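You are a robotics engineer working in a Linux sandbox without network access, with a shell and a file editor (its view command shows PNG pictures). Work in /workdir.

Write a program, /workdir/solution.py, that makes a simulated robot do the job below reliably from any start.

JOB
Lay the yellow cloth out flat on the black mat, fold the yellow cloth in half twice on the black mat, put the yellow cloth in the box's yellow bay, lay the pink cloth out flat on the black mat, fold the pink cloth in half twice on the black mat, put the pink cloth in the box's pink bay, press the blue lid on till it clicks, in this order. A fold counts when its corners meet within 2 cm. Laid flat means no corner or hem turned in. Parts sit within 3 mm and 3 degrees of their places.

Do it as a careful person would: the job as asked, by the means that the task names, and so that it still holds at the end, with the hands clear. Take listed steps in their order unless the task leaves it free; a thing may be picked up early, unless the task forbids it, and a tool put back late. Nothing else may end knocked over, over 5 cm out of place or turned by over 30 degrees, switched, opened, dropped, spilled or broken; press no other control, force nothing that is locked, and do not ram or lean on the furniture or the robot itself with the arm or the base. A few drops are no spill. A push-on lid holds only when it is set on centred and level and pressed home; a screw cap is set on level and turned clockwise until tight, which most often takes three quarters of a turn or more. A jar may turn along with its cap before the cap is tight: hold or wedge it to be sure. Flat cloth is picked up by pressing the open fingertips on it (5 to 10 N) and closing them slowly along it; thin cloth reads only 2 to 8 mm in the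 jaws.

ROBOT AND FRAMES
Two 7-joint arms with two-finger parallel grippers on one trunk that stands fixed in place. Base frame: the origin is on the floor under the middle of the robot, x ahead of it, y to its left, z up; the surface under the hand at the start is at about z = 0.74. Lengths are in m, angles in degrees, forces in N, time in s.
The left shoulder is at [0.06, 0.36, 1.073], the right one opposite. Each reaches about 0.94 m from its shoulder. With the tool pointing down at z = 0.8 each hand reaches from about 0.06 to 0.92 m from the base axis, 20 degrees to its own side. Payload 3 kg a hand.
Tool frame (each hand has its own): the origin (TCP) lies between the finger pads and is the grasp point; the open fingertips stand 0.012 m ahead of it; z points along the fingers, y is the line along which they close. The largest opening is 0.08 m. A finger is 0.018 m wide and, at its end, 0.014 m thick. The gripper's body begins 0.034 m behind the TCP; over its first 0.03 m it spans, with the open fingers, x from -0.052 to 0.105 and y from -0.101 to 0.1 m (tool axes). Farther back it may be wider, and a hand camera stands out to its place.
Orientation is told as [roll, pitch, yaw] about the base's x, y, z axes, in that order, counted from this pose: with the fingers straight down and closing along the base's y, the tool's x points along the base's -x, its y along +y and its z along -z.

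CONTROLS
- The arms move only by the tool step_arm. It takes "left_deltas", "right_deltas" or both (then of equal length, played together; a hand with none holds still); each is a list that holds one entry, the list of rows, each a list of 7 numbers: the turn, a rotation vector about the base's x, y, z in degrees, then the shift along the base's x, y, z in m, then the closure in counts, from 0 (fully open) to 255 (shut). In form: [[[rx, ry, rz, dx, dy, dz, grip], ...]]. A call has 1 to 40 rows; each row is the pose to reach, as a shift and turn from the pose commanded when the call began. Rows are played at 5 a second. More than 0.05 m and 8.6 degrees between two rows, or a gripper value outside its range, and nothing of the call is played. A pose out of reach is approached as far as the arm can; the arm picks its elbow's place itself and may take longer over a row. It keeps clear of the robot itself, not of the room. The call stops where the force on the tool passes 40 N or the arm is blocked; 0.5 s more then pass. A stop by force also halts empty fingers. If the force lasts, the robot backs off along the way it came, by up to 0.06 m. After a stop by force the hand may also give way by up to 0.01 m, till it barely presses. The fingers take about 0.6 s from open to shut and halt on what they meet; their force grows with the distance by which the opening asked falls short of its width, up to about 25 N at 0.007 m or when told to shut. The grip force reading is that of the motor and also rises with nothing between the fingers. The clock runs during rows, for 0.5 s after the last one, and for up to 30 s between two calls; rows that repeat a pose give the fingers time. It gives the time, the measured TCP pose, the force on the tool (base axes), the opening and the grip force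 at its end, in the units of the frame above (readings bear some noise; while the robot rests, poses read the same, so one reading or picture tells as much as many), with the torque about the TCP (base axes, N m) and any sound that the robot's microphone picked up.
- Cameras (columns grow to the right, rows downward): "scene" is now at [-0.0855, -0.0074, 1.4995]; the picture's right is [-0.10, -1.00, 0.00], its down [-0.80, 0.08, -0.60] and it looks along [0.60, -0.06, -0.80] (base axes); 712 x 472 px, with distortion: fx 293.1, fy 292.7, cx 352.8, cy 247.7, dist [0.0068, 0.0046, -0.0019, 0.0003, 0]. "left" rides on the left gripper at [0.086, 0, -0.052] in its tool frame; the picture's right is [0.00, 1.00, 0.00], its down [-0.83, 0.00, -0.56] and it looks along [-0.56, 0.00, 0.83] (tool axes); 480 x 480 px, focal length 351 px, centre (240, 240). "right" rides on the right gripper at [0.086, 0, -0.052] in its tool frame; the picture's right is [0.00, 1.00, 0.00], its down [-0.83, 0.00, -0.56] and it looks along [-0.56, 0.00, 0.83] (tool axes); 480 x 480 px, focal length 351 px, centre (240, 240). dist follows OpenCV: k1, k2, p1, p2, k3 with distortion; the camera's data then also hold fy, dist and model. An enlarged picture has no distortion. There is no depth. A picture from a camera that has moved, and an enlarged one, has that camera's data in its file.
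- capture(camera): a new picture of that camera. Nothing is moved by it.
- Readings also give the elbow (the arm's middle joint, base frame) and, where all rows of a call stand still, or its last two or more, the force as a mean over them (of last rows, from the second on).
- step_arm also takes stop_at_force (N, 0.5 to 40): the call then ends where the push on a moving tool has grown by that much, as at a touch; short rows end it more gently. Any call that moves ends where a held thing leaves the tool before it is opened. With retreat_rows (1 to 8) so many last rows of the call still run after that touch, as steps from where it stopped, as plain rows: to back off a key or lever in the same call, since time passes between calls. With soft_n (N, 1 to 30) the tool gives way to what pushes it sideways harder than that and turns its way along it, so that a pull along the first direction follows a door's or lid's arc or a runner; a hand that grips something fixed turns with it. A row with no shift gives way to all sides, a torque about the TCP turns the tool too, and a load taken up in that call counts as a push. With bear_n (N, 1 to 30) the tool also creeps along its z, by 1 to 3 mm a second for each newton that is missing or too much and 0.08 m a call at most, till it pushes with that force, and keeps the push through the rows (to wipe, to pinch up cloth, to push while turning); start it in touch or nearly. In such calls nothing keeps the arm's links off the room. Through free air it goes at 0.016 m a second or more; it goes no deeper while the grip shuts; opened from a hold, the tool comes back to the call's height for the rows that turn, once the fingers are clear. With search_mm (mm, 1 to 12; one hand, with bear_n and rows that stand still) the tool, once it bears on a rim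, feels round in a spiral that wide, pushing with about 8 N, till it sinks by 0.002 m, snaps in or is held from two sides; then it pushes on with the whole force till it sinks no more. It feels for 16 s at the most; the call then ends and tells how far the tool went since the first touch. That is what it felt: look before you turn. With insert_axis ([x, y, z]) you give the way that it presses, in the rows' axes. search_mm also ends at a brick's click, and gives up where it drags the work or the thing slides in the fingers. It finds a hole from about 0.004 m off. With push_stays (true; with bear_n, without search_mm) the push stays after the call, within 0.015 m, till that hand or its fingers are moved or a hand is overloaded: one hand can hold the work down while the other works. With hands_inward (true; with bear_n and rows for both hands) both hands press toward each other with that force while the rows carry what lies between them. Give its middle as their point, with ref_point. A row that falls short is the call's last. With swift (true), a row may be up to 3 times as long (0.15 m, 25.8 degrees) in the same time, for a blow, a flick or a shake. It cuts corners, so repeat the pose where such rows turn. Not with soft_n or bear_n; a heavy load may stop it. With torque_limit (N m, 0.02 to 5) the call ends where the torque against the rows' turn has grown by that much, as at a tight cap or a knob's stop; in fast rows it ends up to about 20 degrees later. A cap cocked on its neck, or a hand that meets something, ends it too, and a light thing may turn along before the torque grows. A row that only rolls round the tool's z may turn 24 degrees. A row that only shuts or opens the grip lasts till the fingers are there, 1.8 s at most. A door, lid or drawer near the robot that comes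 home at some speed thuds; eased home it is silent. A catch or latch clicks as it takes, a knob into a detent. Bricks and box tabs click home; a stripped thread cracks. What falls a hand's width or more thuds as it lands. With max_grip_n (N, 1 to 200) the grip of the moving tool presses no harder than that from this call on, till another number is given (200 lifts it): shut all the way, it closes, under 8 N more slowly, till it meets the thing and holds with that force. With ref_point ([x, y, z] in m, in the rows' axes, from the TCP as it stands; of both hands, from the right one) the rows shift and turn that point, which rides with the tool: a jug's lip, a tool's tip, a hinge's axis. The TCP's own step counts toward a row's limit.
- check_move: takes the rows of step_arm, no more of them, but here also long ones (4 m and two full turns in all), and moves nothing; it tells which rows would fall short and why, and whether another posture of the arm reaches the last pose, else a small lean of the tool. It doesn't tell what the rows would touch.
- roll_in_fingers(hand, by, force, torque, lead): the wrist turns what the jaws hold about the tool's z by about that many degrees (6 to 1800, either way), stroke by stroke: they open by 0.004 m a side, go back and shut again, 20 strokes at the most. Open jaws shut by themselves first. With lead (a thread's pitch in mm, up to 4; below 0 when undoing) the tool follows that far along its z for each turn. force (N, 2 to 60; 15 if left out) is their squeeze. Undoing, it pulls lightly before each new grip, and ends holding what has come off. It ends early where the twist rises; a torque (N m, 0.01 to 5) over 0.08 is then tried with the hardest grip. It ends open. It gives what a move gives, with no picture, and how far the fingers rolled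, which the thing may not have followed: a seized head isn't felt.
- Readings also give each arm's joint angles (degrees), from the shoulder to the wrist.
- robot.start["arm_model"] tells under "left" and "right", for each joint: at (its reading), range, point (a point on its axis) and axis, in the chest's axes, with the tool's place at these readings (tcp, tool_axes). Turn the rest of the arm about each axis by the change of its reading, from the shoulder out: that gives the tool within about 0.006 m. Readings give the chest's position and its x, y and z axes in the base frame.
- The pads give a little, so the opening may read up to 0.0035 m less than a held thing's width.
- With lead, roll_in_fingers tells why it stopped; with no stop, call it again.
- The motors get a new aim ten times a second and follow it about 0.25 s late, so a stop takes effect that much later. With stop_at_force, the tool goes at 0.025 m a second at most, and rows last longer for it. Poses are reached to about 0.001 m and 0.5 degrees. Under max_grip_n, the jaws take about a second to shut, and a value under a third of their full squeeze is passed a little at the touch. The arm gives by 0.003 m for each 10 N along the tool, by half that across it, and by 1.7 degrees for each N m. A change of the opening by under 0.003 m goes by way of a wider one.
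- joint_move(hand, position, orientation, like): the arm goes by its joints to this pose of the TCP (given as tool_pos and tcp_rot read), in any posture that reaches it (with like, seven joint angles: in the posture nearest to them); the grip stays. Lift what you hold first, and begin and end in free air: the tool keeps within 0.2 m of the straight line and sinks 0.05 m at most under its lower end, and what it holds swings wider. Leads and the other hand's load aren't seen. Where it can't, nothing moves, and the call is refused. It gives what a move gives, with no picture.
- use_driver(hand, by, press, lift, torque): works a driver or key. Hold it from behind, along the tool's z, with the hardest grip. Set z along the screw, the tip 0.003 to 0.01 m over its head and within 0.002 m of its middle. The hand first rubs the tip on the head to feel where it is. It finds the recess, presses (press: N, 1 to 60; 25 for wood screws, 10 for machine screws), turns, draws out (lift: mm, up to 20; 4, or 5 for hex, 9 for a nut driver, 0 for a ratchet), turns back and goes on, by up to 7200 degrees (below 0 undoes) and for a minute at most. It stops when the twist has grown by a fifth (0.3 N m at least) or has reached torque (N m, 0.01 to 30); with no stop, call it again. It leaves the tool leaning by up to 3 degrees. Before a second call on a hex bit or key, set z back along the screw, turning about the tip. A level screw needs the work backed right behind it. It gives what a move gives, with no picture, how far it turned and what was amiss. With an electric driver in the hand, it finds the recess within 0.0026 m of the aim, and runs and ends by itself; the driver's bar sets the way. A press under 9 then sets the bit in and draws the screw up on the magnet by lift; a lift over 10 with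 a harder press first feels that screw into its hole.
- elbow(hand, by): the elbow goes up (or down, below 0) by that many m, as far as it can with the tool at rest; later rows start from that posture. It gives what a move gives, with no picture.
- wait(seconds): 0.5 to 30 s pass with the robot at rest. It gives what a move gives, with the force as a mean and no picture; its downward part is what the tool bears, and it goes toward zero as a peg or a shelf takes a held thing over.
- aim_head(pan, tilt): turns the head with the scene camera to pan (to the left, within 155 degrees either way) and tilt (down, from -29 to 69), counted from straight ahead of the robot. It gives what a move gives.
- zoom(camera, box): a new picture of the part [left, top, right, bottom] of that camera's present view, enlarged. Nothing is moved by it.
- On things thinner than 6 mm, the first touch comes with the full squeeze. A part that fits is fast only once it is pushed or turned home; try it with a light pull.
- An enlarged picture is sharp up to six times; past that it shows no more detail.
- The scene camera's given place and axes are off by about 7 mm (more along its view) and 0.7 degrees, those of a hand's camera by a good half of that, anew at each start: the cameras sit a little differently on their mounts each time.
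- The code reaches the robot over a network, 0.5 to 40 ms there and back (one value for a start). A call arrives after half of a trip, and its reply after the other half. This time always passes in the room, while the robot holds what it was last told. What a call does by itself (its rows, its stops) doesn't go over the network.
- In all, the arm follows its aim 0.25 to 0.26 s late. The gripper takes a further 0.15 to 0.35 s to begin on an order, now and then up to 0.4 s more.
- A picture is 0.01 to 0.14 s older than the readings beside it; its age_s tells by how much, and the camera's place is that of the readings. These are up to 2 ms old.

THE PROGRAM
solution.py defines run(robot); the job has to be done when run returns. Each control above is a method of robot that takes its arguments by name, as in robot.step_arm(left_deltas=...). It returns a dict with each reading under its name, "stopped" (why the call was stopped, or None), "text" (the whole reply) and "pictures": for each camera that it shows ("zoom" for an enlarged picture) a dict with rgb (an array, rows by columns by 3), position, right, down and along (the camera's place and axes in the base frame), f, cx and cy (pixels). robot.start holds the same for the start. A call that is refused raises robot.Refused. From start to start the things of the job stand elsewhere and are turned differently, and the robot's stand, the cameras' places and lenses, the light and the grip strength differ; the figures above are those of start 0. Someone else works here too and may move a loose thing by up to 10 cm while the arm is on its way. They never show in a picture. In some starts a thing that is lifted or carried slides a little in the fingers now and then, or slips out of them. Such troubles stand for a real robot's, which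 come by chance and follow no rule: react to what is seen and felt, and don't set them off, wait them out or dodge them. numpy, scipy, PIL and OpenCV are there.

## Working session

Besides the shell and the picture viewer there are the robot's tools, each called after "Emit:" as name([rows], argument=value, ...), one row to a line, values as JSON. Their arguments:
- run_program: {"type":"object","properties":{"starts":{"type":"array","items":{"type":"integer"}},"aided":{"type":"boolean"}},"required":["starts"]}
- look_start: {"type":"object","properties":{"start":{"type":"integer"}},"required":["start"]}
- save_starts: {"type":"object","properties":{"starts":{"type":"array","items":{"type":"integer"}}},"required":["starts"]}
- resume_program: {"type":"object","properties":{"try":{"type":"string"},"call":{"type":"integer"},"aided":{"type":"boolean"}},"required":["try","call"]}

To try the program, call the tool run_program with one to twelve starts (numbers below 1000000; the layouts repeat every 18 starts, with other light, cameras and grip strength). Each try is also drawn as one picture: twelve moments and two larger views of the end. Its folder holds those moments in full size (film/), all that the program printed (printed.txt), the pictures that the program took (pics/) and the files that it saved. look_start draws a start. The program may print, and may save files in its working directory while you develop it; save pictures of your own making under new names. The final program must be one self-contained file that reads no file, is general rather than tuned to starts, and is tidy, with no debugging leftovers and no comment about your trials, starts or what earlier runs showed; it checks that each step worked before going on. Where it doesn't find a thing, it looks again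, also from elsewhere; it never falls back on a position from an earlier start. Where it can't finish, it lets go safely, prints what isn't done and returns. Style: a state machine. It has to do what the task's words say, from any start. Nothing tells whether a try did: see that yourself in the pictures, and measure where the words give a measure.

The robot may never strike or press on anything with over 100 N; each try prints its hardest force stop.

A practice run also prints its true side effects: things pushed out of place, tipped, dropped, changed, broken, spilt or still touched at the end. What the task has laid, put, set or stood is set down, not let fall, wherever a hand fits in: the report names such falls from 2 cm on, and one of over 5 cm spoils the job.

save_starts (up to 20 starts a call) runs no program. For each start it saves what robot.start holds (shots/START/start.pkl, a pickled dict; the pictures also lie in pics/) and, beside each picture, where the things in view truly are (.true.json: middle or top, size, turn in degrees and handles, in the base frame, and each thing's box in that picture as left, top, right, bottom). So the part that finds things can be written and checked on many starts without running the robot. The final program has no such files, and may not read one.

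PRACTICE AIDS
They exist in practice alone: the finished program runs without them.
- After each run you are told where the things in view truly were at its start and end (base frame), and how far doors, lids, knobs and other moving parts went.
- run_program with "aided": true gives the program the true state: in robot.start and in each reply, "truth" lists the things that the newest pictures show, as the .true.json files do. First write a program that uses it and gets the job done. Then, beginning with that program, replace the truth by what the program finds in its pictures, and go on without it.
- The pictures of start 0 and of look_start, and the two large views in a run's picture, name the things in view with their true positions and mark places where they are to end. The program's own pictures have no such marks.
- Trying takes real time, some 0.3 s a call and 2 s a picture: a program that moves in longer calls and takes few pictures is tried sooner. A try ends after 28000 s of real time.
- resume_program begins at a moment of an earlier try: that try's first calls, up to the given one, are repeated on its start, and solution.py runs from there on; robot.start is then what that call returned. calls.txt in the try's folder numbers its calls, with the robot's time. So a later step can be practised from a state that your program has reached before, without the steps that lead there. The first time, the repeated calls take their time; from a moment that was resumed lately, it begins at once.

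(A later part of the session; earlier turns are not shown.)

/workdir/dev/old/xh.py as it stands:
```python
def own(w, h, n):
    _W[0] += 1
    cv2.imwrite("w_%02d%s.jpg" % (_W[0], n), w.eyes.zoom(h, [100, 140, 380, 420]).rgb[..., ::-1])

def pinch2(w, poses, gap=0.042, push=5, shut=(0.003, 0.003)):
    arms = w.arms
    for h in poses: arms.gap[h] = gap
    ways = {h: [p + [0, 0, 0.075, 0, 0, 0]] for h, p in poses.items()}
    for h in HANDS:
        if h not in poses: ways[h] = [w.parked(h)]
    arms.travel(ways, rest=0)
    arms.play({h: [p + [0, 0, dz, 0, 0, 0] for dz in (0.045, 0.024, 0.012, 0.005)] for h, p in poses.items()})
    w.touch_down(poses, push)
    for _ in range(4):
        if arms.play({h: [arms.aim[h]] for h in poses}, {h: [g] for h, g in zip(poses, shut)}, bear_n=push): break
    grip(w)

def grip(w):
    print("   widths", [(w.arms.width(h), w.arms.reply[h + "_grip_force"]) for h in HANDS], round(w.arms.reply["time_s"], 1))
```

```bash
cd /workdir/dev; cat p5_hands.py
```

```text
# ---------------------------------------------------------------- getting about and looking

class Explorer:
    """Moves through free air and finds the things of the job."""

    def __init__(self, robot):
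        self.robot = robot
        self.arms, self.eyes = Arms(robot), Eyes(robot)
        self.table = None

    def go_to(self, goals, rest=0):
        """Move through free air; a hand without a goal stands aside."""
        arms = self.arms
        low = {h: arms.shifted(h, dz=max(0.835 - arms.aim[h][2], 0.0)) for h in HANDS}
        goals = {h: goals[h] if h in goals else parked(h) for h in HANDS}
        if max(dist(goals[h][:3], arms.aim[h][:3]) + dist(goals[h][3:], arms.aim[h][3:]) / 300 for h in HANDS) > 0.006:
            rise = [low] if min(arms.aim[h][2] for h in HANDS) < 0.82 else []
            arms.travel(ways_of(rise + route(low, goals)), rest)

    def pictures_from(self, stance):
        """The hand cameras' views from these poses, with the fingers open."""
        self.arms.gap = {h: OPEN for h in HANDS}
        self.go_to(stance, rest=2)
        return [self.eyes.capture(hand) for hand in stance]

    def look_down(self, place, z, yaw=0.0):
        """The right hand's view of a place from high above it."""
        eye = np.array([*place, z + 0.36])
        return self.pictures_from({"right": vantage("right", eye, [*place, z], wrap(yaw, 180))})[0]

    def views_around(self):
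        """Views of the table from ever new places."""
        self.go_to({}, rest=2)
        yield self.eyes.capture("scene")
        for x, y in itertools.product((0.5, 0.75), (0.35, 0.0, -0.35)):
            hand = "left" if y >= 0 else "right"
            eye = np.array([x - 0.05, y + SIDE[hand] * 0.08, 1.2])
            yield self.pictures_from({hand: vantage(hand, eye, [x, y, TABLE_Z])})[0]
        self.go_to({})
        for pan in (30, -30, 0):
            self.robot.aim_head(pan=pan, tilt=52)
            yield self.eyes.capture("scene")

    def search(self, name, spot, inspect, hint=None):
        """What `inspect` makes of the hinted place, or else of a place that `spot` finds in a wider view."""
        guesses = itertools.chain([hint], map(spot, self.views_around()))
        for guess in guesses:
            found = None if guess is None else inspect(guess)
            if found is not None:
                return found
        raise Mishap(f"the {name} is not in sight")

    def find_mat(self):
        """The mat, measured from five places that also calibrate the cameras."""
        def inspect(mat):
            (x, y), target = mat.centre, [*mat.centre, MAT_Z]
            self.go_to({})
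            views = [self.eyes.zoom_on(self.eyes.capture("scene"), with_height(mat.corners(0.04), MAT_Z))]
            views += self.pictures_from({h: aimed([min(x - 0.02, 0.58), y + SIDE[h] * 0.26, MAT_Z + 0.36], target,
                                                  -SIDE[h] * 90) for h in HANDS})
            views += self.pictures_from(side_by_side(mat.centre))
            return calibrate(self.eyes, views, mat)

        return self.search("black mat", spot_mat, inspect)

    def find_box(self, hint=None):
        def inspect(guess):
            view = self.look_down(guess.centre, RIM_Z, guess.yaw)
            guess = spot_box(view)
            if guess is None:
                return None
            fine = self.eyes.zoom_on(view, with_height(guess.corners(0.02), RIM_Z))
            trace("save", "box", dict(whole=view, fine=fine))  # DEV
            return fit_outline(fine, guess, RIM_Z, bright_line, (0.014, 0.004))

        return self.search("box", spot_box, inspect, hint)

    def find_lid(self, hint=None):
        def inspect(guess):
            view = self.look_down(guess.centre, LID_SIGHT_Z, guess.yaw)
            guess = spot_lid(view)
            trace("save", "lid", dict(whole=view))  # DEV
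            seen = guess and fit_outline(view, guess, LID_SIGHT_Z, end_of_blue, (0.03, 0.004))
            return seen and Lid(view, seen)

        return self.search("lid", spot_lid, inspect, hint)

    def find_cloth(self, colour, hint=None):
        sight = self.search(f"{colour} cloth", lambda view: spot_cloth(view, colour),
                            lambda place: self.look_at(colour, place), hint)
        self.table.clutter = sight.clutter()
        return sight

    def look_at(self, colour, place):
        """The cloth near a place, seen from two sides; None if it is not wholly in view."""
        aside = place[1] - self.table.mat.centre[1]
        if abs(aside) < 0.15:
            stances = [side_by_side(place)]
        else:
            hand = "left" if aside > 0 else "right"
            stances = [{hand: vantage(hand, np.array([place[0], place[1] + dy, MAT_Z + 0.34]), [*place, MAT_Z])}
                       for dy in (-0.1, 0.1)]
        views = []
        for stance in stances:
            for whole in self.pictures_from(stance):
                mask = cloth_mask(whole, colour, (whole.eye[2] - MAT_Z) / whole.focal[0])
                if mask is None or mask.sum() < 2000 or mask.sum() > mask[2:-2, 2:-2].sum():
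                    return None
                views.append(self.eyes.sharpen(whole, mask))
        trace("save", "sight", dict(views=views, colour=colour, mat=self.table.mat, box=self.table.box))  # DEV
        return Sight(views, colour)


def side_by_side(place):
    """Poses from which both hands look at a place between them."""
    return {h: aimed([min(place[0], 0.52), place[1] + SIDE[h] * 0.14, MAT_Z + 0.38], [*place, MAT_Z]) for h in HANDS}


# ---------------------------------------------------------------- handling a cloth

CLOTH_GRIP_N = 9
PRESS_N = 5
FOLD_GAP = 0.037
HEM_GAP = 0.0608
LEAST_BARED = 0.0068
SPINE_INSET = -0.001
SCOOP_REACH = 0.036
SCOOP_LEAN = 9
HEM_CLEARANCE = 0.003
STRIP_LEAN = 22
BEND_ALLOWANCE = 0.003
FINGERTIPS = (130, 200, 350, 420)
LANDING_LEAN = 16
FIRST_FOLD_YAW = 50
SECOND_FOLD_YAW = -45


class ClothHandler(Explorer):
    """Pinches, spreads, folds and stows a cloth."""

    def set_jaws(self, gaps):
        self.arms.set_gap(gaps, max_grip_n=CLOTH_GRIP_N if self.holding() else 200)

    def holding(self):
        return [h for h in HANDS if self.arms.gap[h] == 0 and self.arms.width(h) > 0.001]

    # ---- taking hold and letting go

    def touch_down(self, hands, push=PRESS_N):
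        arms = self.arms
        for _ in range(4):
            arms.play({h: [arms.aim[h]] * 3 for h in hands}, bear_n=push)
            if all(arms.force(h)[2] > push / 3 for h in hands):
                return

    def set_fingertips(self, poses, push=PRESS_N):
        self.arms.move({h: [drawn_back(p, d) for d in (0.024, 0.012, 0.005)] for h, p in poses.items()})
        self.touch_down(poses, push)

    def work_jaws(self, hands, gap, push=PRESS_N):
        """Close or open the fingers while their tips press on the cloth."""
        arms = self.arms
        for _ in range(4):
            if arms.play({h: [arms.aim[h]] for h in hands}, {h: [gap] for h in hands},
                         bear_n=push, max_grip_n=CLOTH_GRIP_N * push / PRESS_N):
                break

    def close_on_cloth(self, hands):
        """Close the pressed fingertips along the cloth, and lift a little to feel what stays in them."""
        arms = self.arms
        self.work_jaws(hands, 0.0)
        trace("widths", [arms.width(h) for h in hands])  # DEV
        thick = [h for h in hands if arms.width(h) > 0.006]
        if thick:
            arms.play({h: [arms.aim[h]] * 5 for h in thick}, bear_n=2, max_grip_n=2 * CLOTH_GRIP_N)
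            trace("widths+", [arms.width(h) for h in hands])  # DEV
        lifted = {h: arms.shifted(h, dz=0.014) for h in hands}
        arms.move(lifted, rest=2) or arms.move(lifted, rest=2)
        trace("lifted", [arms.width(h) for h in hands])  # DEV

    def pinch(self, poses, gaps, deeper):
        """Pinch the cloth up at these poses; a hand that comes up empty tries once more, shifted by `deeper`."""
        arms = self.arms
        self.set_jaws(gaps)
        self.go_to({h: above(p, 0.075) for h, p in poses.items()})
        self.set_fingertips(poses)
        self.close_on_cloth(poses)
        empty = [h for h in poses if h not in self.holding()]
        if empty:
            again = {h: poses[h] + [*deeper[h], 0, 0, 0, 0] for h in empty}
            arms.move({h: above(again[h], 0.04) for h in empty})
            self.set_jaws({h: gaps[h] + 0.008 for h in empty})
            self.set_fingertips(again)
            self.close_on_cloth(empty)
        if any(h not in self.holding() for h in poses):
            raise Mishap("a pinch came up empty")

    def carry(self, stages, **options):
        """Move through these stages with the cloth in hand."""
        arms, hands = self.arms, list(stages[0])
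        for _ in range(3):
            done = arms.move(ways_of(stages), **options)
            if any(h not in self.holding() for h in hands):
                raise Mishap("the cloth slipped from a hand")
            if done:
                return
            stages = stages[int(np.argmin([dist(s[hands[0]][:3], arms.aim[hands[0]][:3]) for s in stages])):]
        raise Mishap(arms.reply["stopped"] or "a pose was out of reach")

    def release(self, hands, gap=0.036):
        arms = self.arms
        arms.set_gap({h: gap for h in hands})
        arms.move({h: [arms.shifted(h, dz=0.015), arms.shifted(h, dz=0.08)] for h in hands})

    def put_down(self):
        """After a mishap: lay whatever cloth is still held on the mat, let go and rise."""
        arms, hands = self.arms, self.holding()
        if hands and max(arms.aim[h][2] for h in hands) > PINCH_Z + 0.03:
            for h in set(HANDS) - set(hands):
                arms.move({h: [arms.shifted(h, dz=0.05), parked(h)]})
            middle = np.mean([arms.aim[h][:2] for h in hands], 0)
            way = unit(np.mean([SHOULDER[h][:2] for h in hands], 0) - self.table.mat.centre)
            top = 1.09 if len(hands) == 1 else 1.0
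            for place, z in ((middle, top), (self.table.mat.centre - 0.18 * way, top),
                             (self.table.mat.centre + 0.13 * way, PINCH_Z + 0.008)):
                shift = place - np.mean([arms.aim[h][:2] for h in hands], 0)
                stage = {h: within_reach(h, pose(arms.aim[h][:2] + shift, z, arms.aim[h][5])) for h in hands}
                arms.move(stage) or arms.move(stage)
        arms.set_gap({h: max(arms.gap[h], 0.036) for h in HANDS})
        arms.move({h: arms.shifted(h, dz=max(0.86 - arms.aim[h][2], 0.0)) for h in HANDS})

    # ---- laying flat

    def shake(self, hands, heights):
        arms = self.arms
        arms.play({h: [arms.shifted(h, dz=dz) for dz in heights] for h in hands}, swift=True)

    def drag(self, hand, grip, tip):
        """Lift the cloth by one tip and trail it across the mat."""
        _, hang, laid = self.table.plan_trail(hand, grip.yaw, tip.out)
        self.pinch({hand: pose(grip.xy, PINCH_Z, grip.yaw)}, {hand: grip.gap}, {hand: -0.012 * tip.out})
        lifted = within_reach(hand, pose(grip.xy * 0.8 + hang[:2] * 0.2, 1.05, grip.yaw))
        self.carry([{hand: lifted}, {hand: hang}], step=0.07, turn=16, swift=True)
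        self.shake([hand], (0.07, -0.03, 0.07, -0.03, 0.07, 0, 0, 0))
        self.carry([{hand: above(laid, 0.008)}, {hand: laid}])
        self.release([hand])

    def stretch(self, pair, limit=0.31):
        """Draw the hands apart till the cloth is taut between them."""
        arms = self.arms
        line = arms.aim["left"][:3] - arms.aim["right"][:3]
        grow = unit(line) * (limit - np.linalg.norm(line)) / 2
        arms.move({h: arms.shifted(h, *(SIDE[h] * grow)) for h in HANDS}, step=0.01, stop_at_force=1.5)
        pair.span = dist(arms.aim["left"][:2], arms.aim["right"][:2]) - 0.003
        trace("span", pair.span)  # DEV
        if len(self.holding()) < 2:
            raise Mishap("the cloth slipped from a hand")

    def spread(self, pair, way, body, gentle):
        """Lift the cloth by two tips, stretch it, shake it out and trail it along the mat."""
        table, grips, yaw = self.table, pair.grips, self.table.mat.yaw
        forward = way * direction(yaw)
        end = table.landing_for(pair, way)
        self.pinch(pair.pinches(), {h: grips[h].gap for h in HANDS},
                   {h: 0.01 * unit(body - grips[h].xy) for h in HANDS})
        pair.span -= 0.003
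        self.carry(pair.swing(end - TRAIL * forward, yaw, (0.1, 0.27)))
        self.stretch(pair)
        wider = table.landing_for(pair, way)
        end = table.mat.at([0.03 * way, 0.03]) if wider is None else wider
        if not gentle:
            self.carry([pair.at(end - TRAIL * forward, yaw, 0.27)])
            self.shake(HANDS, (0.06, -0.02, 0.06, -0.02, 0.04, 0, 0))
        last = [pair.at(end + forward * ahead, yaw, height) for ahead, height in ((0.012, 0.038), (0.0, 0.012))]
        self.carry([pair.at(end - TRAIL * forward, yaw, 0.245),
                    *({h: leaned(p, forward, LANDING_LEAN) for h, p in stage.items()} for stage in last)])
        self.release(HANDS)

    def slide(self, first, last, gap=0.0, push=4):
        """Press the fingertips on the cloth and draw it along."""
        arms = self.arms
        self.set_jaws({h: gap for h in first})
        self.go_to({h: above(p, 0.06) for h, p in first.items()})
        self.set_fingertips(first, push)
        for _ in range(3):
            if arms.move({h: above(p, arms.aim[h][2] - p[2]) for h, p in last.items()}, step=0.008, bear_n=push):
                break
        arms.move({h: [arms.shifted(h, dz=0.015), arms.shifted(h, dz=0.07)] for h in first})

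    def part_fingers(self, hand, p, shift, gap):
        """Press the shut fingertips on the cloth and open them along it, while the hand shifts."""
        arms = self.arms
        self.set_jaws({hand: 0.0})
        self.go_to({hand: above(p, 0.06)})
        self.set_fingertips({hand: p})
        shares = np.linspace(0, 1, round(gap / 0.008) + 1)[1:]
        arms.play({hand: [arms.shifted(hand, *(shift * k)) for k in shares]}, {hand: list(gap * shares)}, bear_n=PRESS_N)
        arms.play({hand: [arms.aim[hand]] * 2})
        arms.move({hand: [arms.shifted(hand, dz=0.015), arms.shifted(hand, dz=0.07)]})

    # ---- folding

    def gather_ridge(self, poses, gap):
        """Gather the cloth at both ends of a line across it; whether both hands hold a clean ridge."""
        arms = self.arms
        self.set_jaws({h: gap for h in HANDS})
        self.go_to({h: above(p, 0.075) for h, p in poses.items()})
        self.set_fingertips(poses)
        self.close_on_cloth(HANDS)
        return all(0.001 < arms.width(h) < 0.016 for h in HANDS)

    def ungather(self, poses, gap):
        """Spread a gathered ridge out again."""
        self.arms.move({h: above(p, 0.005) for h, p in poses.items()})
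        self.touch_down(HANDS)
        self.work_jaws(HANDS, gap)
        self.arms.move({h: drawn_back(self.arms.aim[h], 0.03) for h in HANDS})

    def hang_fold(self, pair, gap, centre, yaw, way, run_up):
        """Lift the pinched middle line so that the cloth's halves hang, and trail them down on the mat."""
        arms, half, ridge = self.arms, CLOTH_SIZE / 2, gap / 2
        forward, top = way * direction(yaw), half - ridge + 0.032
        end = centre + forward * (half / 2 - ridge + 0.011)
        self.carry([pair.at(pair.centre, pair.yaw, top)], step=0.03)
        trace("hang", self)  # DEV
        self.carry(pair.swing(end - forward * (top + run_up), yaw, (top, top))[1:], rest=3)
        self.carry([pair.at(end - forward * short, yaw, height)
                    for short, height in ((run_up - 0.025, 0.028), (0.002, 0.016), (0.0, 0.008))], step=0.025)
        arms.set_gap({h: 0.024 for h in HANDS})
        arms.move({h: [arms.shifted(h, *(forward * ahead), up)
                       for ahead, up in ((ridge - 0.011, 0.01), (ridge - 0.002, 0.03), (ridge, 0.08))] for h in HANDS})

    def fold_square(self, sight):
        """Halve the flat cloth; the strip comes to lie aslant, with its open side to the left."""
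        left, right = sight.side_middles(0)
        across = unit(left - right)
        pair = Pair({"left": Grip(left - across * 0.012), "right": Grip(right + across * 0.012)})
        if not self.gather_ridge(pair.pinches(), FOLD_GAP):
            self.ungather(pair.pinches(), FOLD_GAP)
            raise Mishap("the cloth's middle was not pinched up")
        self.hang_fold(pair, FOLD_GAP, self.table.mat.centre + [0, 0.008], FIRST_FOLD_YAW, -1, run_up=0.04)

    def bare_lower_hem(self, colour, hem, inward):
        """Shift the middle of the strip's upper hem till both fingertips have room on the lower layer."""
        yaw = wrap(heading(inward), about=-90)
        for spring in (0.003, 0.003, 0.004, 0.005, 0.006):
            whole = self.pictures_from({"left": aimed([*(hem - inward * 0.04), MAT_Z + 0.17], [*hem, MAT_Z], yaw)})[0]
            close = self.eyes.zoom_on(whole, with_height(Rectangle(hem, yaw, (0.06, 0.11)).corners(), MAT_Z))
            upper, square, bared = bared_hem(close, colour, hem, inward)
            hem = upper - inward * bared.mean()
            trace("bared", bared, round(wrap(heading(square) - yaw), 1))  # DEV
            if bared.min() > LEAST_BARED:
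                return upper, square
            pushes = np.maximum(LEAST_BARED + 0.002 + spring - bared, 0.0)
            turn = math.degrees((pushes[0] - pushes[1]) / (2 * HEM_FINGER))
            first, last = ({"left": trailing(upper + square * (0.004 + push), wrap(heading(square), about=-90) + turned,
                                             inward, 10)} for push, turned in ((0.0, 0.0), (pushes.mean(), turn)))
            self.slide(first, last, gap=HEM_GAP)
        raise Mishap("the strip's lower hem does not come free")

    def fold_strip(self, sight):
        """Halve the strip; the packet comes to lie with this fold toward the box."""
        hem, spine = sight.side_middles(FIRST_FOLD_YAW - 90)
        inward = unit(spine - hem)
        spare = -BEND_ALLOWANCE * perp(inward)
        upper, square = self.bare_lower_hem(sight.colour, hem + spare, inward)
        pair = Pair({"left": Grip(upper - square * HEM_CLEARANCE), "right": Grip(spine - inward * SPINE_INSET + spare)},
                    {"left": wrap(heading(square) - heading(inward)), "right": 0.0}, STRIP_LEAN)
        gathered = self.gather_ridge(pair.pinches(), HEM_GAP)
        trace("own", self, "left"); trace("own", self, "right")  # DEV
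        if not gathered or hem_left_lying(self.eyes.zoom("left", FINGERTIPS), sight.colour):
            self.ungather(pair.pinches(), HEM_GAP)
            raise Mishap("the strip's lower layer was not pinched up")
        self.hang_fold(pair, HEM_GAP, self.table.mat.centre + [0.005, 0.01], SECOND_FOLD_YAW, 1, run_up=0.07)

    # ---- stowing

    def scoop(self, point, out, yaw):
        """Hold the packet down with one finger while the other sweeps in under its edge."""
        arms, gap, push = self.arms, SCOOP_REACH + 0.007, 6
        p = leaned(pose(point + out * (0.009 - gap / 2), PINCH_Z + 0.005, yaw), -out, SCOOP_LEAN)
        self.set_jaws({"right": gap})
        self.go_to({"right": above(p, 0.07)})
        self.set_fingertips({"right": p}, push)
        start = arms.aim["right"]
        for _ in range(3):
            gaps = [g for g in np.linspace(gap, 0, 7)[1:] if g < arms.width("right") - 0.002] or [0.0]
            rows = [start + [*(-out * (gap - g) / 2), 0, 0, 0, 0] for g in gaps]
            if arms.play({"right": rows}, {"right": gaps}, bear_n=push, max_grip_n=2 * CLOTH_GRIP_N):
                break
        arms.play({"right": [arms.aim["right"]] * 2})
        trace("scooped", arms.width("right")); trace("own", self, "right")  # DEV
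        if "right" not in self.holding():
            raise Mishap("the packet's edge was missed")

    def stow(self, sight, colour):
        """Draw the packet by the middle of its last fold over the box's wall and into the bay."""
        arms = self.arms
        packet = Rectangle.around(sight.edge, SECOND_FOLD_YAW)
        out = packet.axes[0]
        self.scoop(sight.edge_toward(packet.centre, out), out, wrap(heading(out) + 90, 180))
        self.carry([{"right": p} for p in self.table.plan_stow(arms.aim["right"], out, colour)], step=0.025)
        arms.set_gap({"right": 0.02})
        arms.move({"right": [arms.shifted("right", dz=0.015), arms.shifted("right", dz=0.08)]})

    def fetch(self, sight):
        """Pinch the cloth up wherever there is room for the fingers, and bring it to the mat."""
        arms, box = self.arms, self.table.box
        inside = -np.min([bay_of(box, colour).outside(sight.cells) for colour in BAY_PLACE], 0)
        room = np.maximum(box.outside(sight.cells), inside)
        depth = sight.grid.read(ndimage.distance_transform_edt(sight.cover), sight.cells) * sight.grid.cell
        place = sight.cells[np.argmax(np.minimum(room, 0.045) * 3 + np.minimum(depth, 0.04))]
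        hand = "left" if place[1] > self.table.mat.centre[1] else "right"
        p = within_reach(hand, pose(place, PINCH_Z, wrap(box.yaw, 180)))
        self.set_jaws({hand: PINCH_GAP})
        self.go_to({hand: above(p, 0.1)})
        arms.move({hand: above(p, -0.004)}, step=0.02, stop_at_force=3)
        self.touch_down([hand])
        self.close_on_cloth([hand])
        if hand not in self.holding():
            raise Mishap("a pinch came up empty")
        self.carry([{hand: within_reach(hand, pose(place, 1.09, p[5]))}])
        self.put_down()


# ---------------------------------------------------------------- handling the lid

HANDLE_GAP = 0.06
HANDLE_WIDTH = (0.015, 0.026)
CARRY_Z = 0.82
LID_PRESS_N = 30


class LidHandler(Explorer):
    """Takes the lid by its handle and presses it on the box."""

    def holds_lid(self):
        return self.arms.gap["right"] == 0 and HANDLE_WIDTH[0] < self.arms.width("right") < HANDLE_WIDTH[1]

    def take_lid(self, lid):
        arms = self.arms
        grasp = pose(lid.centre, lid.plate_z + TIP, lid.yaw)
        arms.set_gap({"right": HANDLE_GAP}, max_grip_n=200)
        self.go_to({"right": above(grasp, 0.12)}, rest=2)
        if not lid.still_there(self.eyes.capture("right")):
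            raise Mishap("the lid has been moved")
        arms.go({"right": above(grasp, 0.04)})
        arms.move({"right": above(grasp, 0.008)}, step=0.01, stop_at_force=3)
        arms.move({"right": arms.shifted("right", dz=-0.016)}, step=0.002, stop_at_force=3)
        arms.move({"right": arms.shifted("right", dz=0.003)})
        arms.play({"right": [arms.aim["right"]] * 3}, {"right": [0.0] * 3})
        if not self.holds_lid():
            raise Mishap("the lid's handle was missed")

    def carry_lid(self, place, yaw):
        """Carry the lid just over the height of the box's rim and lower it till it touches."""
        arms = self.arms
        lifted = arms.shifted("right", dz=max(CARRY_Z - arms.aim["right"][2], 0.01))
        over = pose(place, CARRY_Z, wrap(yaw, 180))
        arms.go({"right": [lifted, over]}, step=0.03, rest=3)
        if not self.holds_lid():
            raise Mishap("the lid slipped from the hand")
        arms.move({"right": pose(place, PLATE_Z + TIP - 0.004, over[5])}, step=0.005, stop_at_force=6)

    def press_lid_on(self):
        """Set the lid on the box and feel it home; whether it clicked."""
        arms, box = self.arms, self.table.box
        arms.heard = ""
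        self.carry_lid(box.centre, box.yaw)
        if arms.aim["right"][2] > RIM_Z + TIP:
            arms.play({"right": [arms.aim["right"]] * 6}, bear_n=LID_PRESS_N, search_mm=3)
        trace("heard", arms.heard, arms.aim["right"])  # DEV
        return "snap" in arms.heard or "click" in arms.heard

    def leave_lid(self):
        arms = self.arms
        arms.set_gap({"right": HANDLE_GAP})
        arms.move({"right": arms.shifted("right", dz=0.06)})

    def lay_lid_aside(self):
        self.carry_lid(self.table.mat.centre, self.table.box.yaw)
        self.leave_lid()


class Worker(ClothHandler, LidHandler):
    """All the robot's skills."""
```

```bash
cd /workdir/dev; cat p8_run.py; cat p6_judge.py; cat e46.py; cat xh.py
```

```text
# ---------------------------------------------------------------- the job

class Job:
    """The state machine: each state does or checks one step and names the next state."""

    MOST_PASSES = {"survey": 3, "begin_cloth": 3, "flatten": 70, "fold_once": 10, "check_strip": 20, "fold_again": 12,
                   "check_packet": 20, "stow": 8, "check_bay": 10, "close_box": 8, "check_lid": 4}
    AFTER_MISHAP = {"fold_once": "flatten", "fold_again": "check_strip", "stow": "check_packet"}

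    def __init__(self, robot):
        self.robot = robot
        self.worker = Worker(robot)
        self.cloths = ["yellow", "pink"]
        self.closed = False
        self.passes = collections.Counter()
        self.sight = None
        self.place = None
        self.lid = None
        self.record = Record()

    def run(self, state="survey"):
        while state:
            self.passes[state] += 1
            if self.passes[state] > self.MOST_PASSES[state]:
                break
            try:
                trace("STATE", state, self.passes[state], "t", round(self.worker.arms.reply["time_s"]))  # DEV
                state = getattr(self, state)()
            except (Mishap, self.robot.Refused) as trouble:
                print(f"{state}: {trouble}")
                self.let_go()
                state = self.AFTER_MISHAP.get(state, state)
        self.report()

    def let_go(self):
        """Set down whatever is held and raise the hands."""
        worker, self.sight = self.worker, None
        self.record.mishaps += 1
        try:
            if not self.cloths and worker.holds_lid():
                worker.lay_lid_aside()
            worker.put_down()
        except (Mishap, self.robot.Refused) as trouble:
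            print(f"letting go: {trouble}")

    def report(self):
        undone = [f"folding the {colour} cloth and putting it in its bay" for colour in self.cloths]
        undone += [] if self.closed else ["pressing the lid on"]
        print("Not done: " + "; ".join(undone) if undone else "Done: both cloths are folded and boxed, the lid is on.")

    def look(self):
        """Look at the cloth in work, first where it is expected."""
        place, self.place = self.worker.table.mat.centre if self.place is None else self.place, None
        self.sight = self.worker.find_cloth(self.cloths[0], place)
        trace("look", self.sight)  # DEV
        return self.sight

    # ---- the states

    def survey(self):
        worker = self.worker
        worker.table = Table(worker.find_mat(), None)
        worker.table.box = worker.find_box()
        trace("state", worker)  # DEV
        return "begin_cloth"

    def begin_cloth(self):
        self.record = Record()
        self.sight = self.worker.find_cloth(self.cloths[0])
        return "flatten"

    def flatten(self):
        """One move toward a flat cloth on the mat."""
        sight, self.sight = self.sight or self.look(), None
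        if is_flat(sight) and lies_on(self.worker.table.mat, sight):
            self.sight, self.record = sight, Record()
            trace("img", "flat", draw_sight(sight))  # DEV
            return "fold_once"
        self.place = sight.centre
        if not (self.turn_corner_out(sight) or self.smooth(sight)):
            self.lay_anew(sight)
        self.place = None
        return "flatten"

    def turn_corner_out(self, sight):
        """Try the next remedy on a turned corner; False if there is no such corner or no remedy left."""
        worker, table, ear = self.worker, self.worker.table, turned_corner(sight)
        while ear and self.record.remedies:
            remedy = self.record.remedies.pop(0)
            trace("ear", remedy, ear.corner, ear.depth)  # DEV
            trace("img", remedy, sight.views[1].from_above(Grid(ear.corner - ear.out * 0.06, 0.07, 0.0004), MAT_Z + 0.003))  # DEV
            if remedy in ("stroke", "cross-stroke"):
                if plan := table.plan_stroke(ear, *ear.hems[::1 if remedy == "stroke" else -1]):
                    worker.slide(*plan)
                    return True
            else:
                inset, axis, shift, gap = {"splay": (ear.depth + 0.011, perp(ear.out), 0.003, 0.04),
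                                           "sweep": (2 * ear.depth + 0.022, ear.out, 0.03, 0.06)}[remedy]
                if plan := table.plan_parting(ear.corner - inset * ear.out, axis, shift * ear.out, gap):
                    worker.part_fingers(*plan, shift * ear.out, gap)
                    return True
        return False

    def smooth(self, sight):
        """Draw a nearly flat cloth along the mat; False if that promises nothing."""
        slide = self.record.worth_sliding(sight.area) and choose_slide(self.worker.table, sight)
        if slide:
            trace("img", "slide", draw_sight(sight, [Grip(p[:2], p[5]) for poses in slide for p in poses.values()], gap=0.0))  # DEV
            self.record.slides.append(sight.area)
            self.worker.slide(*slide)
        return bool(slide)

    def lay_anew(self, sight):
        """Lift the cloth by the best hold that it offers, and lay it on the mat."""
        worker, table, last = self.worker, self.worker.table, self.record
        record = self.record = Record()
        tried = [] if last.slides else last.tried
        free = table.box.outside(sight.cells).min() > -0.01
        pluck = free and tried and not last.plucked and is_roll(sight) and choose_drag(table, sight, sight.flanks(), tried)
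        if spread := free and not pluck and choose_spread(table, sight, tried):
            trace("img", "spread", draw_sight(sight, list(spread[0].grips.values()), edges=list(sight.edges())))  # DEV
            record.tried = [grip.xy for grip in spread[0].grips.values()]
            worker.spread(*spread, sight.centre, gentle=sight.area > 0.048)
            record.tried = [worker.arms.aim[h][:2] for h in HANDS]
        elif drag := pluck or free and choose_drag(table, sight, sight.tips, tried):
            trace("img", "pluck" if pluck else "drag", draw_sight(sight, [drag[1]], edges=list(sight.edges())))  # DEV
            record.tried, record.plucked = [drag[1].xy], bool(pluck)
            worker.drag(*drag)
            record.tried = [worker.arms.aim[drag[0]][:2]]
        else:
            trace("img", "fetch", draw_sight(sight))  # DEV
            worker.fetch(sight)

    def fold_once(self):
        self.worker.fold_square(self.sight)
        return "check_strip"

    def check_strip(self):
        sight = self.look()
        trace("shape", "strip", sight)  # DEV
        good = is_strip(sight) and lies_on(self.worker.table.mat, sight)
        return "fold_again" if good and self.record.mishaps < 3 else "flatten"

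    def fold_again(self):
        self.worker.fold_strip(self.sight)
        self.record = Record()
        return "check_packet"

    def check_packet(self):
        sight = self.look()
        trace("shape", "packet", sight)  # DEV
        good = is_packet(sight) and lies_on(self.worker.table.mat, sight)
        return "stow" if good and self.record.mishaps < 4 else "flatten"

    def stow(self):
        worker = self.worker
        trace("corner", worker, self.sight.centre, Rectangle.around(self.sight.edge, SECOND_FOLD_YAW).corners()[1])  # DEV
        worker.table.box = worker.find_box(worker.table.box)
        worker.stow(self.sight, self.cloths[0])
        self.sight = None
        return "check_bay"

    def check_bay(self):
        worker, colour = self.worker, self.cloths[0]
        worker.table.box = worker.find_box(worker.table.box)
        bay = bay_of(worker.table.box, colour)
        view = worker.look_down(bay.centre, FLOOR_Z, bay.yaw)
        trace("inbay", worker, view, bay)  # DEV
        if not lies_in_bay(view, bay, colour):
            self.place = bay.centre
            return "flatten"
        self.cloths.pop(0)
        self.passes.clear()
        return "begin_cloth" if self.cloths else "close_box"

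    def close_box(self):
        worker = self.worker
        self.lid = worker.find_lid(self.lid)
        trace("lid", self.lid.centre, self.lid.yaw, self.lid.plate_z)  # DEV
        if self.lid.plate_z > PLATE_Z + 0.012:
            worker.take_lid(self.lid)
            raise Mishap("the lid lies askew on something")
        worker.table.box = worker.find_box(worker.table.box)
        worker.take_lid(self.lid)
        if not worker.press_lid_on():
            raise Mishap("the lid did not click")
        worker.leave_lid()
        return "check_lid"

    def check_lid(self):
        worker = self.worker
        self.lid = worker.find_lid(worker.table.box)
        trace("lid off", self.lid.centre - worker.table.box.centre, wrap(self.lid.yaw - worker.table.box.yaw, 180), self.lid.plate_z)  # DEV
        if abs(self.lid.plate_z - HOME_PLATE_Z) > 0.008:
            return "close_box"
        self.closed = True
        worker.go_to({})
        return None


class Record:
    """What has been tried on the cloth since its last step forward."""

    def __init__(self):
        self.tried = []
        self.slides = []
        self.remedies = ["stroke", "splay", "sweep", "cross-stroke"]
        self.plucked = False
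        self.mishaps = 0

    def worth_sliding(self, area):
        """Whether the cloth is open enough for a slide, and the slides so far have helped."""
        gaining = not self.slides or (len(self.slides) < 3 and area > min(self.slides[-1] + 0.001, 0.061))
        return area > 0.047 and gaining


def run(robot):
    Job(robot).run()


# ---------------------------------------------------------------- judging a cloth and choosing the next move

def side_lengths(corners):
    return np.linalg.norm(corners - np.roll(corners, 1, 0), axis=1)


def lies_on(mat, sight):
    return mat.outside(sight.edge).max() < -0.002


def is_flat(sight):
    """Whether the cloth shows as a whole square with four real corners."""
    if sight.area < 0.055:
        return False
    tips = sight.corners_by(0)
    corners = np.array([tip.xy for tip in tips])
    sides = side_lengths(corners)
    stray = np.min([np.abs(cross(unit(corners[k] - corners[k - 1]), sight.edge - corners[k])) for k in range(4)], 0)
    skew = abs(dist(corners[0], corners[2]) - dist(corners[1], corners[3]))
    trace("   flat? stray, sides, skew", stray.max(), sides, skew, np.array([t.belief for t in tips]).round(2))  # DEV
    return (stray.max() < 0.007 and np.ptp(sides) < 0.01 and sides.min() > 0.24 and skew < 0.015
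            and min(tip.belief for tip in tips) > 0.3)


def is_strip(sight):
    """Whether the outline is that of a cloth folded once, corner on corner."""
    width, length = sorted(sight.rectangle.size)
    return 0.118 < width < 0.137 and 0.245 < length < 0.27 and sight.area > 0.9 * width * length


def is_packet(sight):
    """Whether the outline is that of a cloth folded twice, corner on corner."""
    size = sight.rectangle.size
    return 0.115 < size.min() and size.max() < 0.14 and sight.area > 0.88 * size.prod()


def choose_slide(table, sight):
    """The slide that promises to smooth the cloth most, or None."""
    options = []
    for belief, a, b in sight.edges():
        plan = belief > 0.4 and dist(a.xy, b.xy) > 0.22 and table.plan_slide(sight, a, b)
        if plan:
            first, last = (np.mean([poses[h][:2] for h in HANDS], 0) for poses in plan)
            shortfall = CLOTH_SIZE - sight.area / dist(a.xy, b.xy)
            options.append((belief + 8 * dist(first, last) + 10 * shortfall - abs(plan[0]["left"][5] + 90) / 200, plan))
    return max(options, key=lambda option: option[0])[1] if options else None


def turned_corner(sight):
    """The one corner that keeps the cloth from lying flat, or None."""
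    ear = sight.worst_corner() if sight.area > 0.061 else None
    return ear if ear and 0.006 < ear.depth < 0.032 else None


def is_roll(sight):
    """Whether the cloth lies pleated or rolled along its weave, with no hem free to take."""
    width, length = sorted(sight.rectangle.size)
    return width < 0.125 and 0.2 < length < 0.3 and all(belief < 0.7 for belief, _, _ in sight.edges())


def choose_spread(table, sight, tried):
    """The two tips most likely to be the ends of one hem, as (pair, way), or None."""
    options = [(belief, a, b) for belief, a, b in sight.edges() if dist(a.xy, b.xy) > 0.125]
    options += [(np.interp(dist(a.xy, b.xy), [0.24, 0.32], [0.15, 0.3]), a, b)
                for a, b in itertools.combinations(sight.tips, 2) if dist(a.xy, b.xy) > 0.24]
    options = [(value * (0.35 if was_tried(a, tried) and was_tried(b, tried) else 1.0), a, b) for value, a, b in options]
    best, chosen = 0.0, None
    for value, a, b in sorted(options, key=lambda option: -option[0])[:6]:
        plan = value >= max(best, 0.15) and table.plan_spread(sight, a, b)
        if plan and value * (1.1 - 0.07 * plan[0]) > best:
            best, chosen = value * (1.1 - 0.07 * plan[0]), plan[1:]
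    return chosen


def choose_drag(table, sight, tips, tried):
    """The tip most likely to be a corner, as (hand, grip, tip), or None."""
    def promise(tip):
        return tip.belief + 2 * dist(tip.xy, sight.centre) - 0.7 * was_tried(tip, tried)

    for tip in sorted(tips, key=promise, reverse=True):
        plan = table.plan_drag(sight, tip)
        if plan:
            return (*plan, tip)
    return None


def was_tried(tip, places):
    return any(dist(tip.xy, place) < 0.055 for place in places)
VAR = [dict(reach=0.033, mode="sweep"), dict(reach=0.029, mode="sweep", side=0.005), dict(reach=0.033, mode="old", side=-0.005), dict(reach=0.026, mode="old")]
def run(robot):
    global parked
    job, w = resume(robot, S1, ["pink"]); k = variant(); arms = w.arms; v = VAR[k]; print(v)
    s = job.look(); reach = v["reach"]
    r = Rectangle.around(s.edge, SECOND_FOLD_YAW); out = r.axes[0]; fw = -out
    c = r.centre + perp(out) * v.get("side", 0.0)
    near, far = s.edge_toward(c, out), s.edge_toward(c, -out); mid = (near + far) / 2
    yaw = wrap(heading(out) + 90, 180)
    old = parked; parked = lambda h: watch(w, mid) if h == "left" else old(h)
    scoop2(w, near, out, yaw, reach, v.get("lean", 3.5)); snap(w, x=(0, 200))
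    R = dist(near, far) / 2 - reach
    def at(u, z, lean): return {"right": leaned(pose(mid + fw * u, PINCH_Z + z, yaw), fw, lean)}
    if v["mode"] == "old":
        w.carry([at(-R + 0.012, 0.022, 4), at(-R * 0.4, 0.045, 0), at(0, 0.05, -10), at(R * 0.6, 0.04, -20), at(R - 0.004, 0.02, -20)], step=0.02); snap(w, x=(200, 480))
        arms.set_gap({"right": 0.014}); snap(w, x=(200, 480))
        arms.move({"right": [arms.shifted("right", *(fw * 0.012), 0.008), arms.shifted("right", *(fw * 0.03), 0.03), arms.shifted("right", *(fw * 0.03), 0.08)]}, step=0.015)
    else:
        w.carry([at(-R + 0.012, 0.022, 4), at(-R * 0.4, 0.045, 4), at(0, 0.05, 4), at(R * 0.6, 0.04, 4), at(R - 0.004, 0.016, 4)], step=0.02); snap(w, x=(200, 480))
        arms.set_gap({"right": 0.045}); snap(w, x=(200, 480))
        arms.move({"right": [at(R + 0.035, 0.018, 8)["right"], at(R + 0.06, 0.022, 8)["right"], at(R + 0.065, 0.08, 8)["right"]]}, step=0.015)
    snap(w, x=(200, 480)); parked = old
    s = job.look(); trace("shape", "packet", s)
def variant():
    k = int(open("/workdir/dev/variant.txt").read()); open("/workdir/dev/variant.txt", "w").write(str(k + 1)); print("VARIANT", k); return k
def wide_pic(w):
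    _O[0] += 1; cv2.imwrite("%02d_own%02d.jpg" % (_N[0], _O[0]), w.eyes.zoom("left", [90, 170, 390, 470]).rgb[60:400, :, ::-1])
def see_hem(w, colour, hem, inward):
    yaw = wrap(heading(inward), about=-90)
    whole = w.pictures_from({"left": aimed([*(hem - inward * 0.04), MAT_Z + 0.17], [*hem, MAT_Z], yaw)})[0]
    close = w.eyes.zoom_on(whole, with_height(Rectangle(hem, yaw, (0.06, 0.09)).corners(), MAT_Z))
    upper, square, bared = bared_hem(close, colour, hem, inward); print("bared %.4f" % bared, round(wrap(heading(square) - yaw), 1))
    return upper, square, bared
def hem_pose(upper, square, back, lean):
    return leaned(pose(upper - square * back, PINCH_Z + 0.008 * math.sin(math.radians(lean)), wrap(heading(square), about=-90)), square, lean)
def hem_trial(w, p, gap, push, strokes, grip=200, undo=True):
    arms = w.arms; h = "left"
    arms.set_gap({h: gap}, max_grip_n=200)
    if arms.aim[h][2] > 0.83: w.go_to({h: above(p, 0.075)})
    w.set_fingertips({h: rolled(p, strokes[0][0])}, push)
    roll = strokes[0][0]
    for r, g in strokes:
        if r != roll:
            arms.play({h: [rolled(arms.aim[h], r - roll)] * 3}, bear_n=push); roll = r
        lv = lever(w, h)
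        for _ in range(3):
            if arms.play({h: [arms.aim[h]]}, {h: [g]}, bear_n=push, max_grip_n=grip): break
        print("  stroke", r, g, "lever %.3f" % lv, "w", arms.width(h), arms.force(h).round()); wide_pic(w)
    arms.move({h: arms.shifted(h, dz=0.015)}, rest=2); print("  lifted", arms.width(h)); wide_pic(w)
    if undo:
        arms.move({h: above(p, 0.005)}); w.touch_down([h])
        for _ in range(3):
            if arms.play({h: [arms.aim[h]]}, {h: [gap]}, bear_n=5, max_grip_n=200): break
        arms.move({h: drawn_back(arms.aim[h], 0.03)}); wide_pic(w)
def strip_frame(job):
    sight = job.look(); hem, spine = sight.side_middles(FIRST_FOLD_YAW - 90); inward = unit(spine - hem)
    return hem - BEND_ALLOWANCE * perp(inward), inward
def ear_pic(job, c0, n=""):
    s = job.look(); c, depth = s.missing_corner(); print("EAR", n, c.round(3), round(depth, 4), is_flat(s))
    c0 = min(s.rectangle.corners(), key=lambda q: dist(q, c0)); out = unit(c0 - s.centre); _W[0] += 1
    _write("%02d_w%02d%s" % (_N[0], _W[0], n), s.views[1].from_above(Grid(c0 - out * 0.06, 0.07, 0.0004), MAT_Z + 0.003))
    return s, c, depth, unit(c - s.centre)
def rub(w, h, a, b, push=4, lean=0, turn=0):
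    go = unit(b - a); yaw = wrap(heading(go) + turn, 180, -SIDE[h] * 45)
    w.slide(*({h: trailing(p, yaw, go, lean)} for p in (a, b)), push=push)
def lever(w, h):
    y = tool_axes(w.arms.aim[h])[:2, 1]
    return -float(np.array(w.arms.reply[h + "_moment"])[:2] @ perp(y)) / max(w.arms.force(h)[2], 1)
def watch(w, centre, az=50, d=0.26, elev=28):
    eye = np.array([*(centre + direction(az) * d * math.cos(math.radians(elev))), MAT_Z + d * math.sin(math.radians(elev))])
    return aimed(eye, [*centre, MAT_Z + 0.02], wrap(az + 180, 360, -45))
def snap(w, n="", x=(0, 480), y=(170, 350)):
    _W[0] += 1; _write("%02d_w%02d%s" % (_N[0], _W[0], n), w.eyes.capture("left").rgb[::-1, ::-1][y[0]:y[1], x[0]:x[1]])
def scoop2(w, point, out, yaw, reach, lean, push=6, clear=0.007, h="right"):
    arms, gap = w.arms, reach + clear
    p = leaned(pose(point + out * (clear - gap / 2), PINCH_Z + 0.002, yaw), -out, lean)
    w.set_jaws({h: gap}); w.go_to({h: above(p, 0.07)}); w.set_fingertips({h: p}, push)
    start = arms.aim[h]; print("lever %.0f z %.4f" % (1000 * lever(w, h), start[2]), arms.force(h).round(), end=" ")
    for _ in range(3):
        gaps = [g for g in np.linspace(gap, 0, 7)[1:] if g < arms.width(h) - 0.002] or [0.0]
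        rows = [start + [*(-out * (gap - g) / 2), 0, 0, 0, 0] for g in gaps]
        if arms.play({h: rows}, {h: gaps}, bear_n=push, max_grip_n=2 * CLOTH_GRIP_N): break
    arms.play({h: [arms.aim[h]] * 2}); print("scooped", arms.width(h))
```

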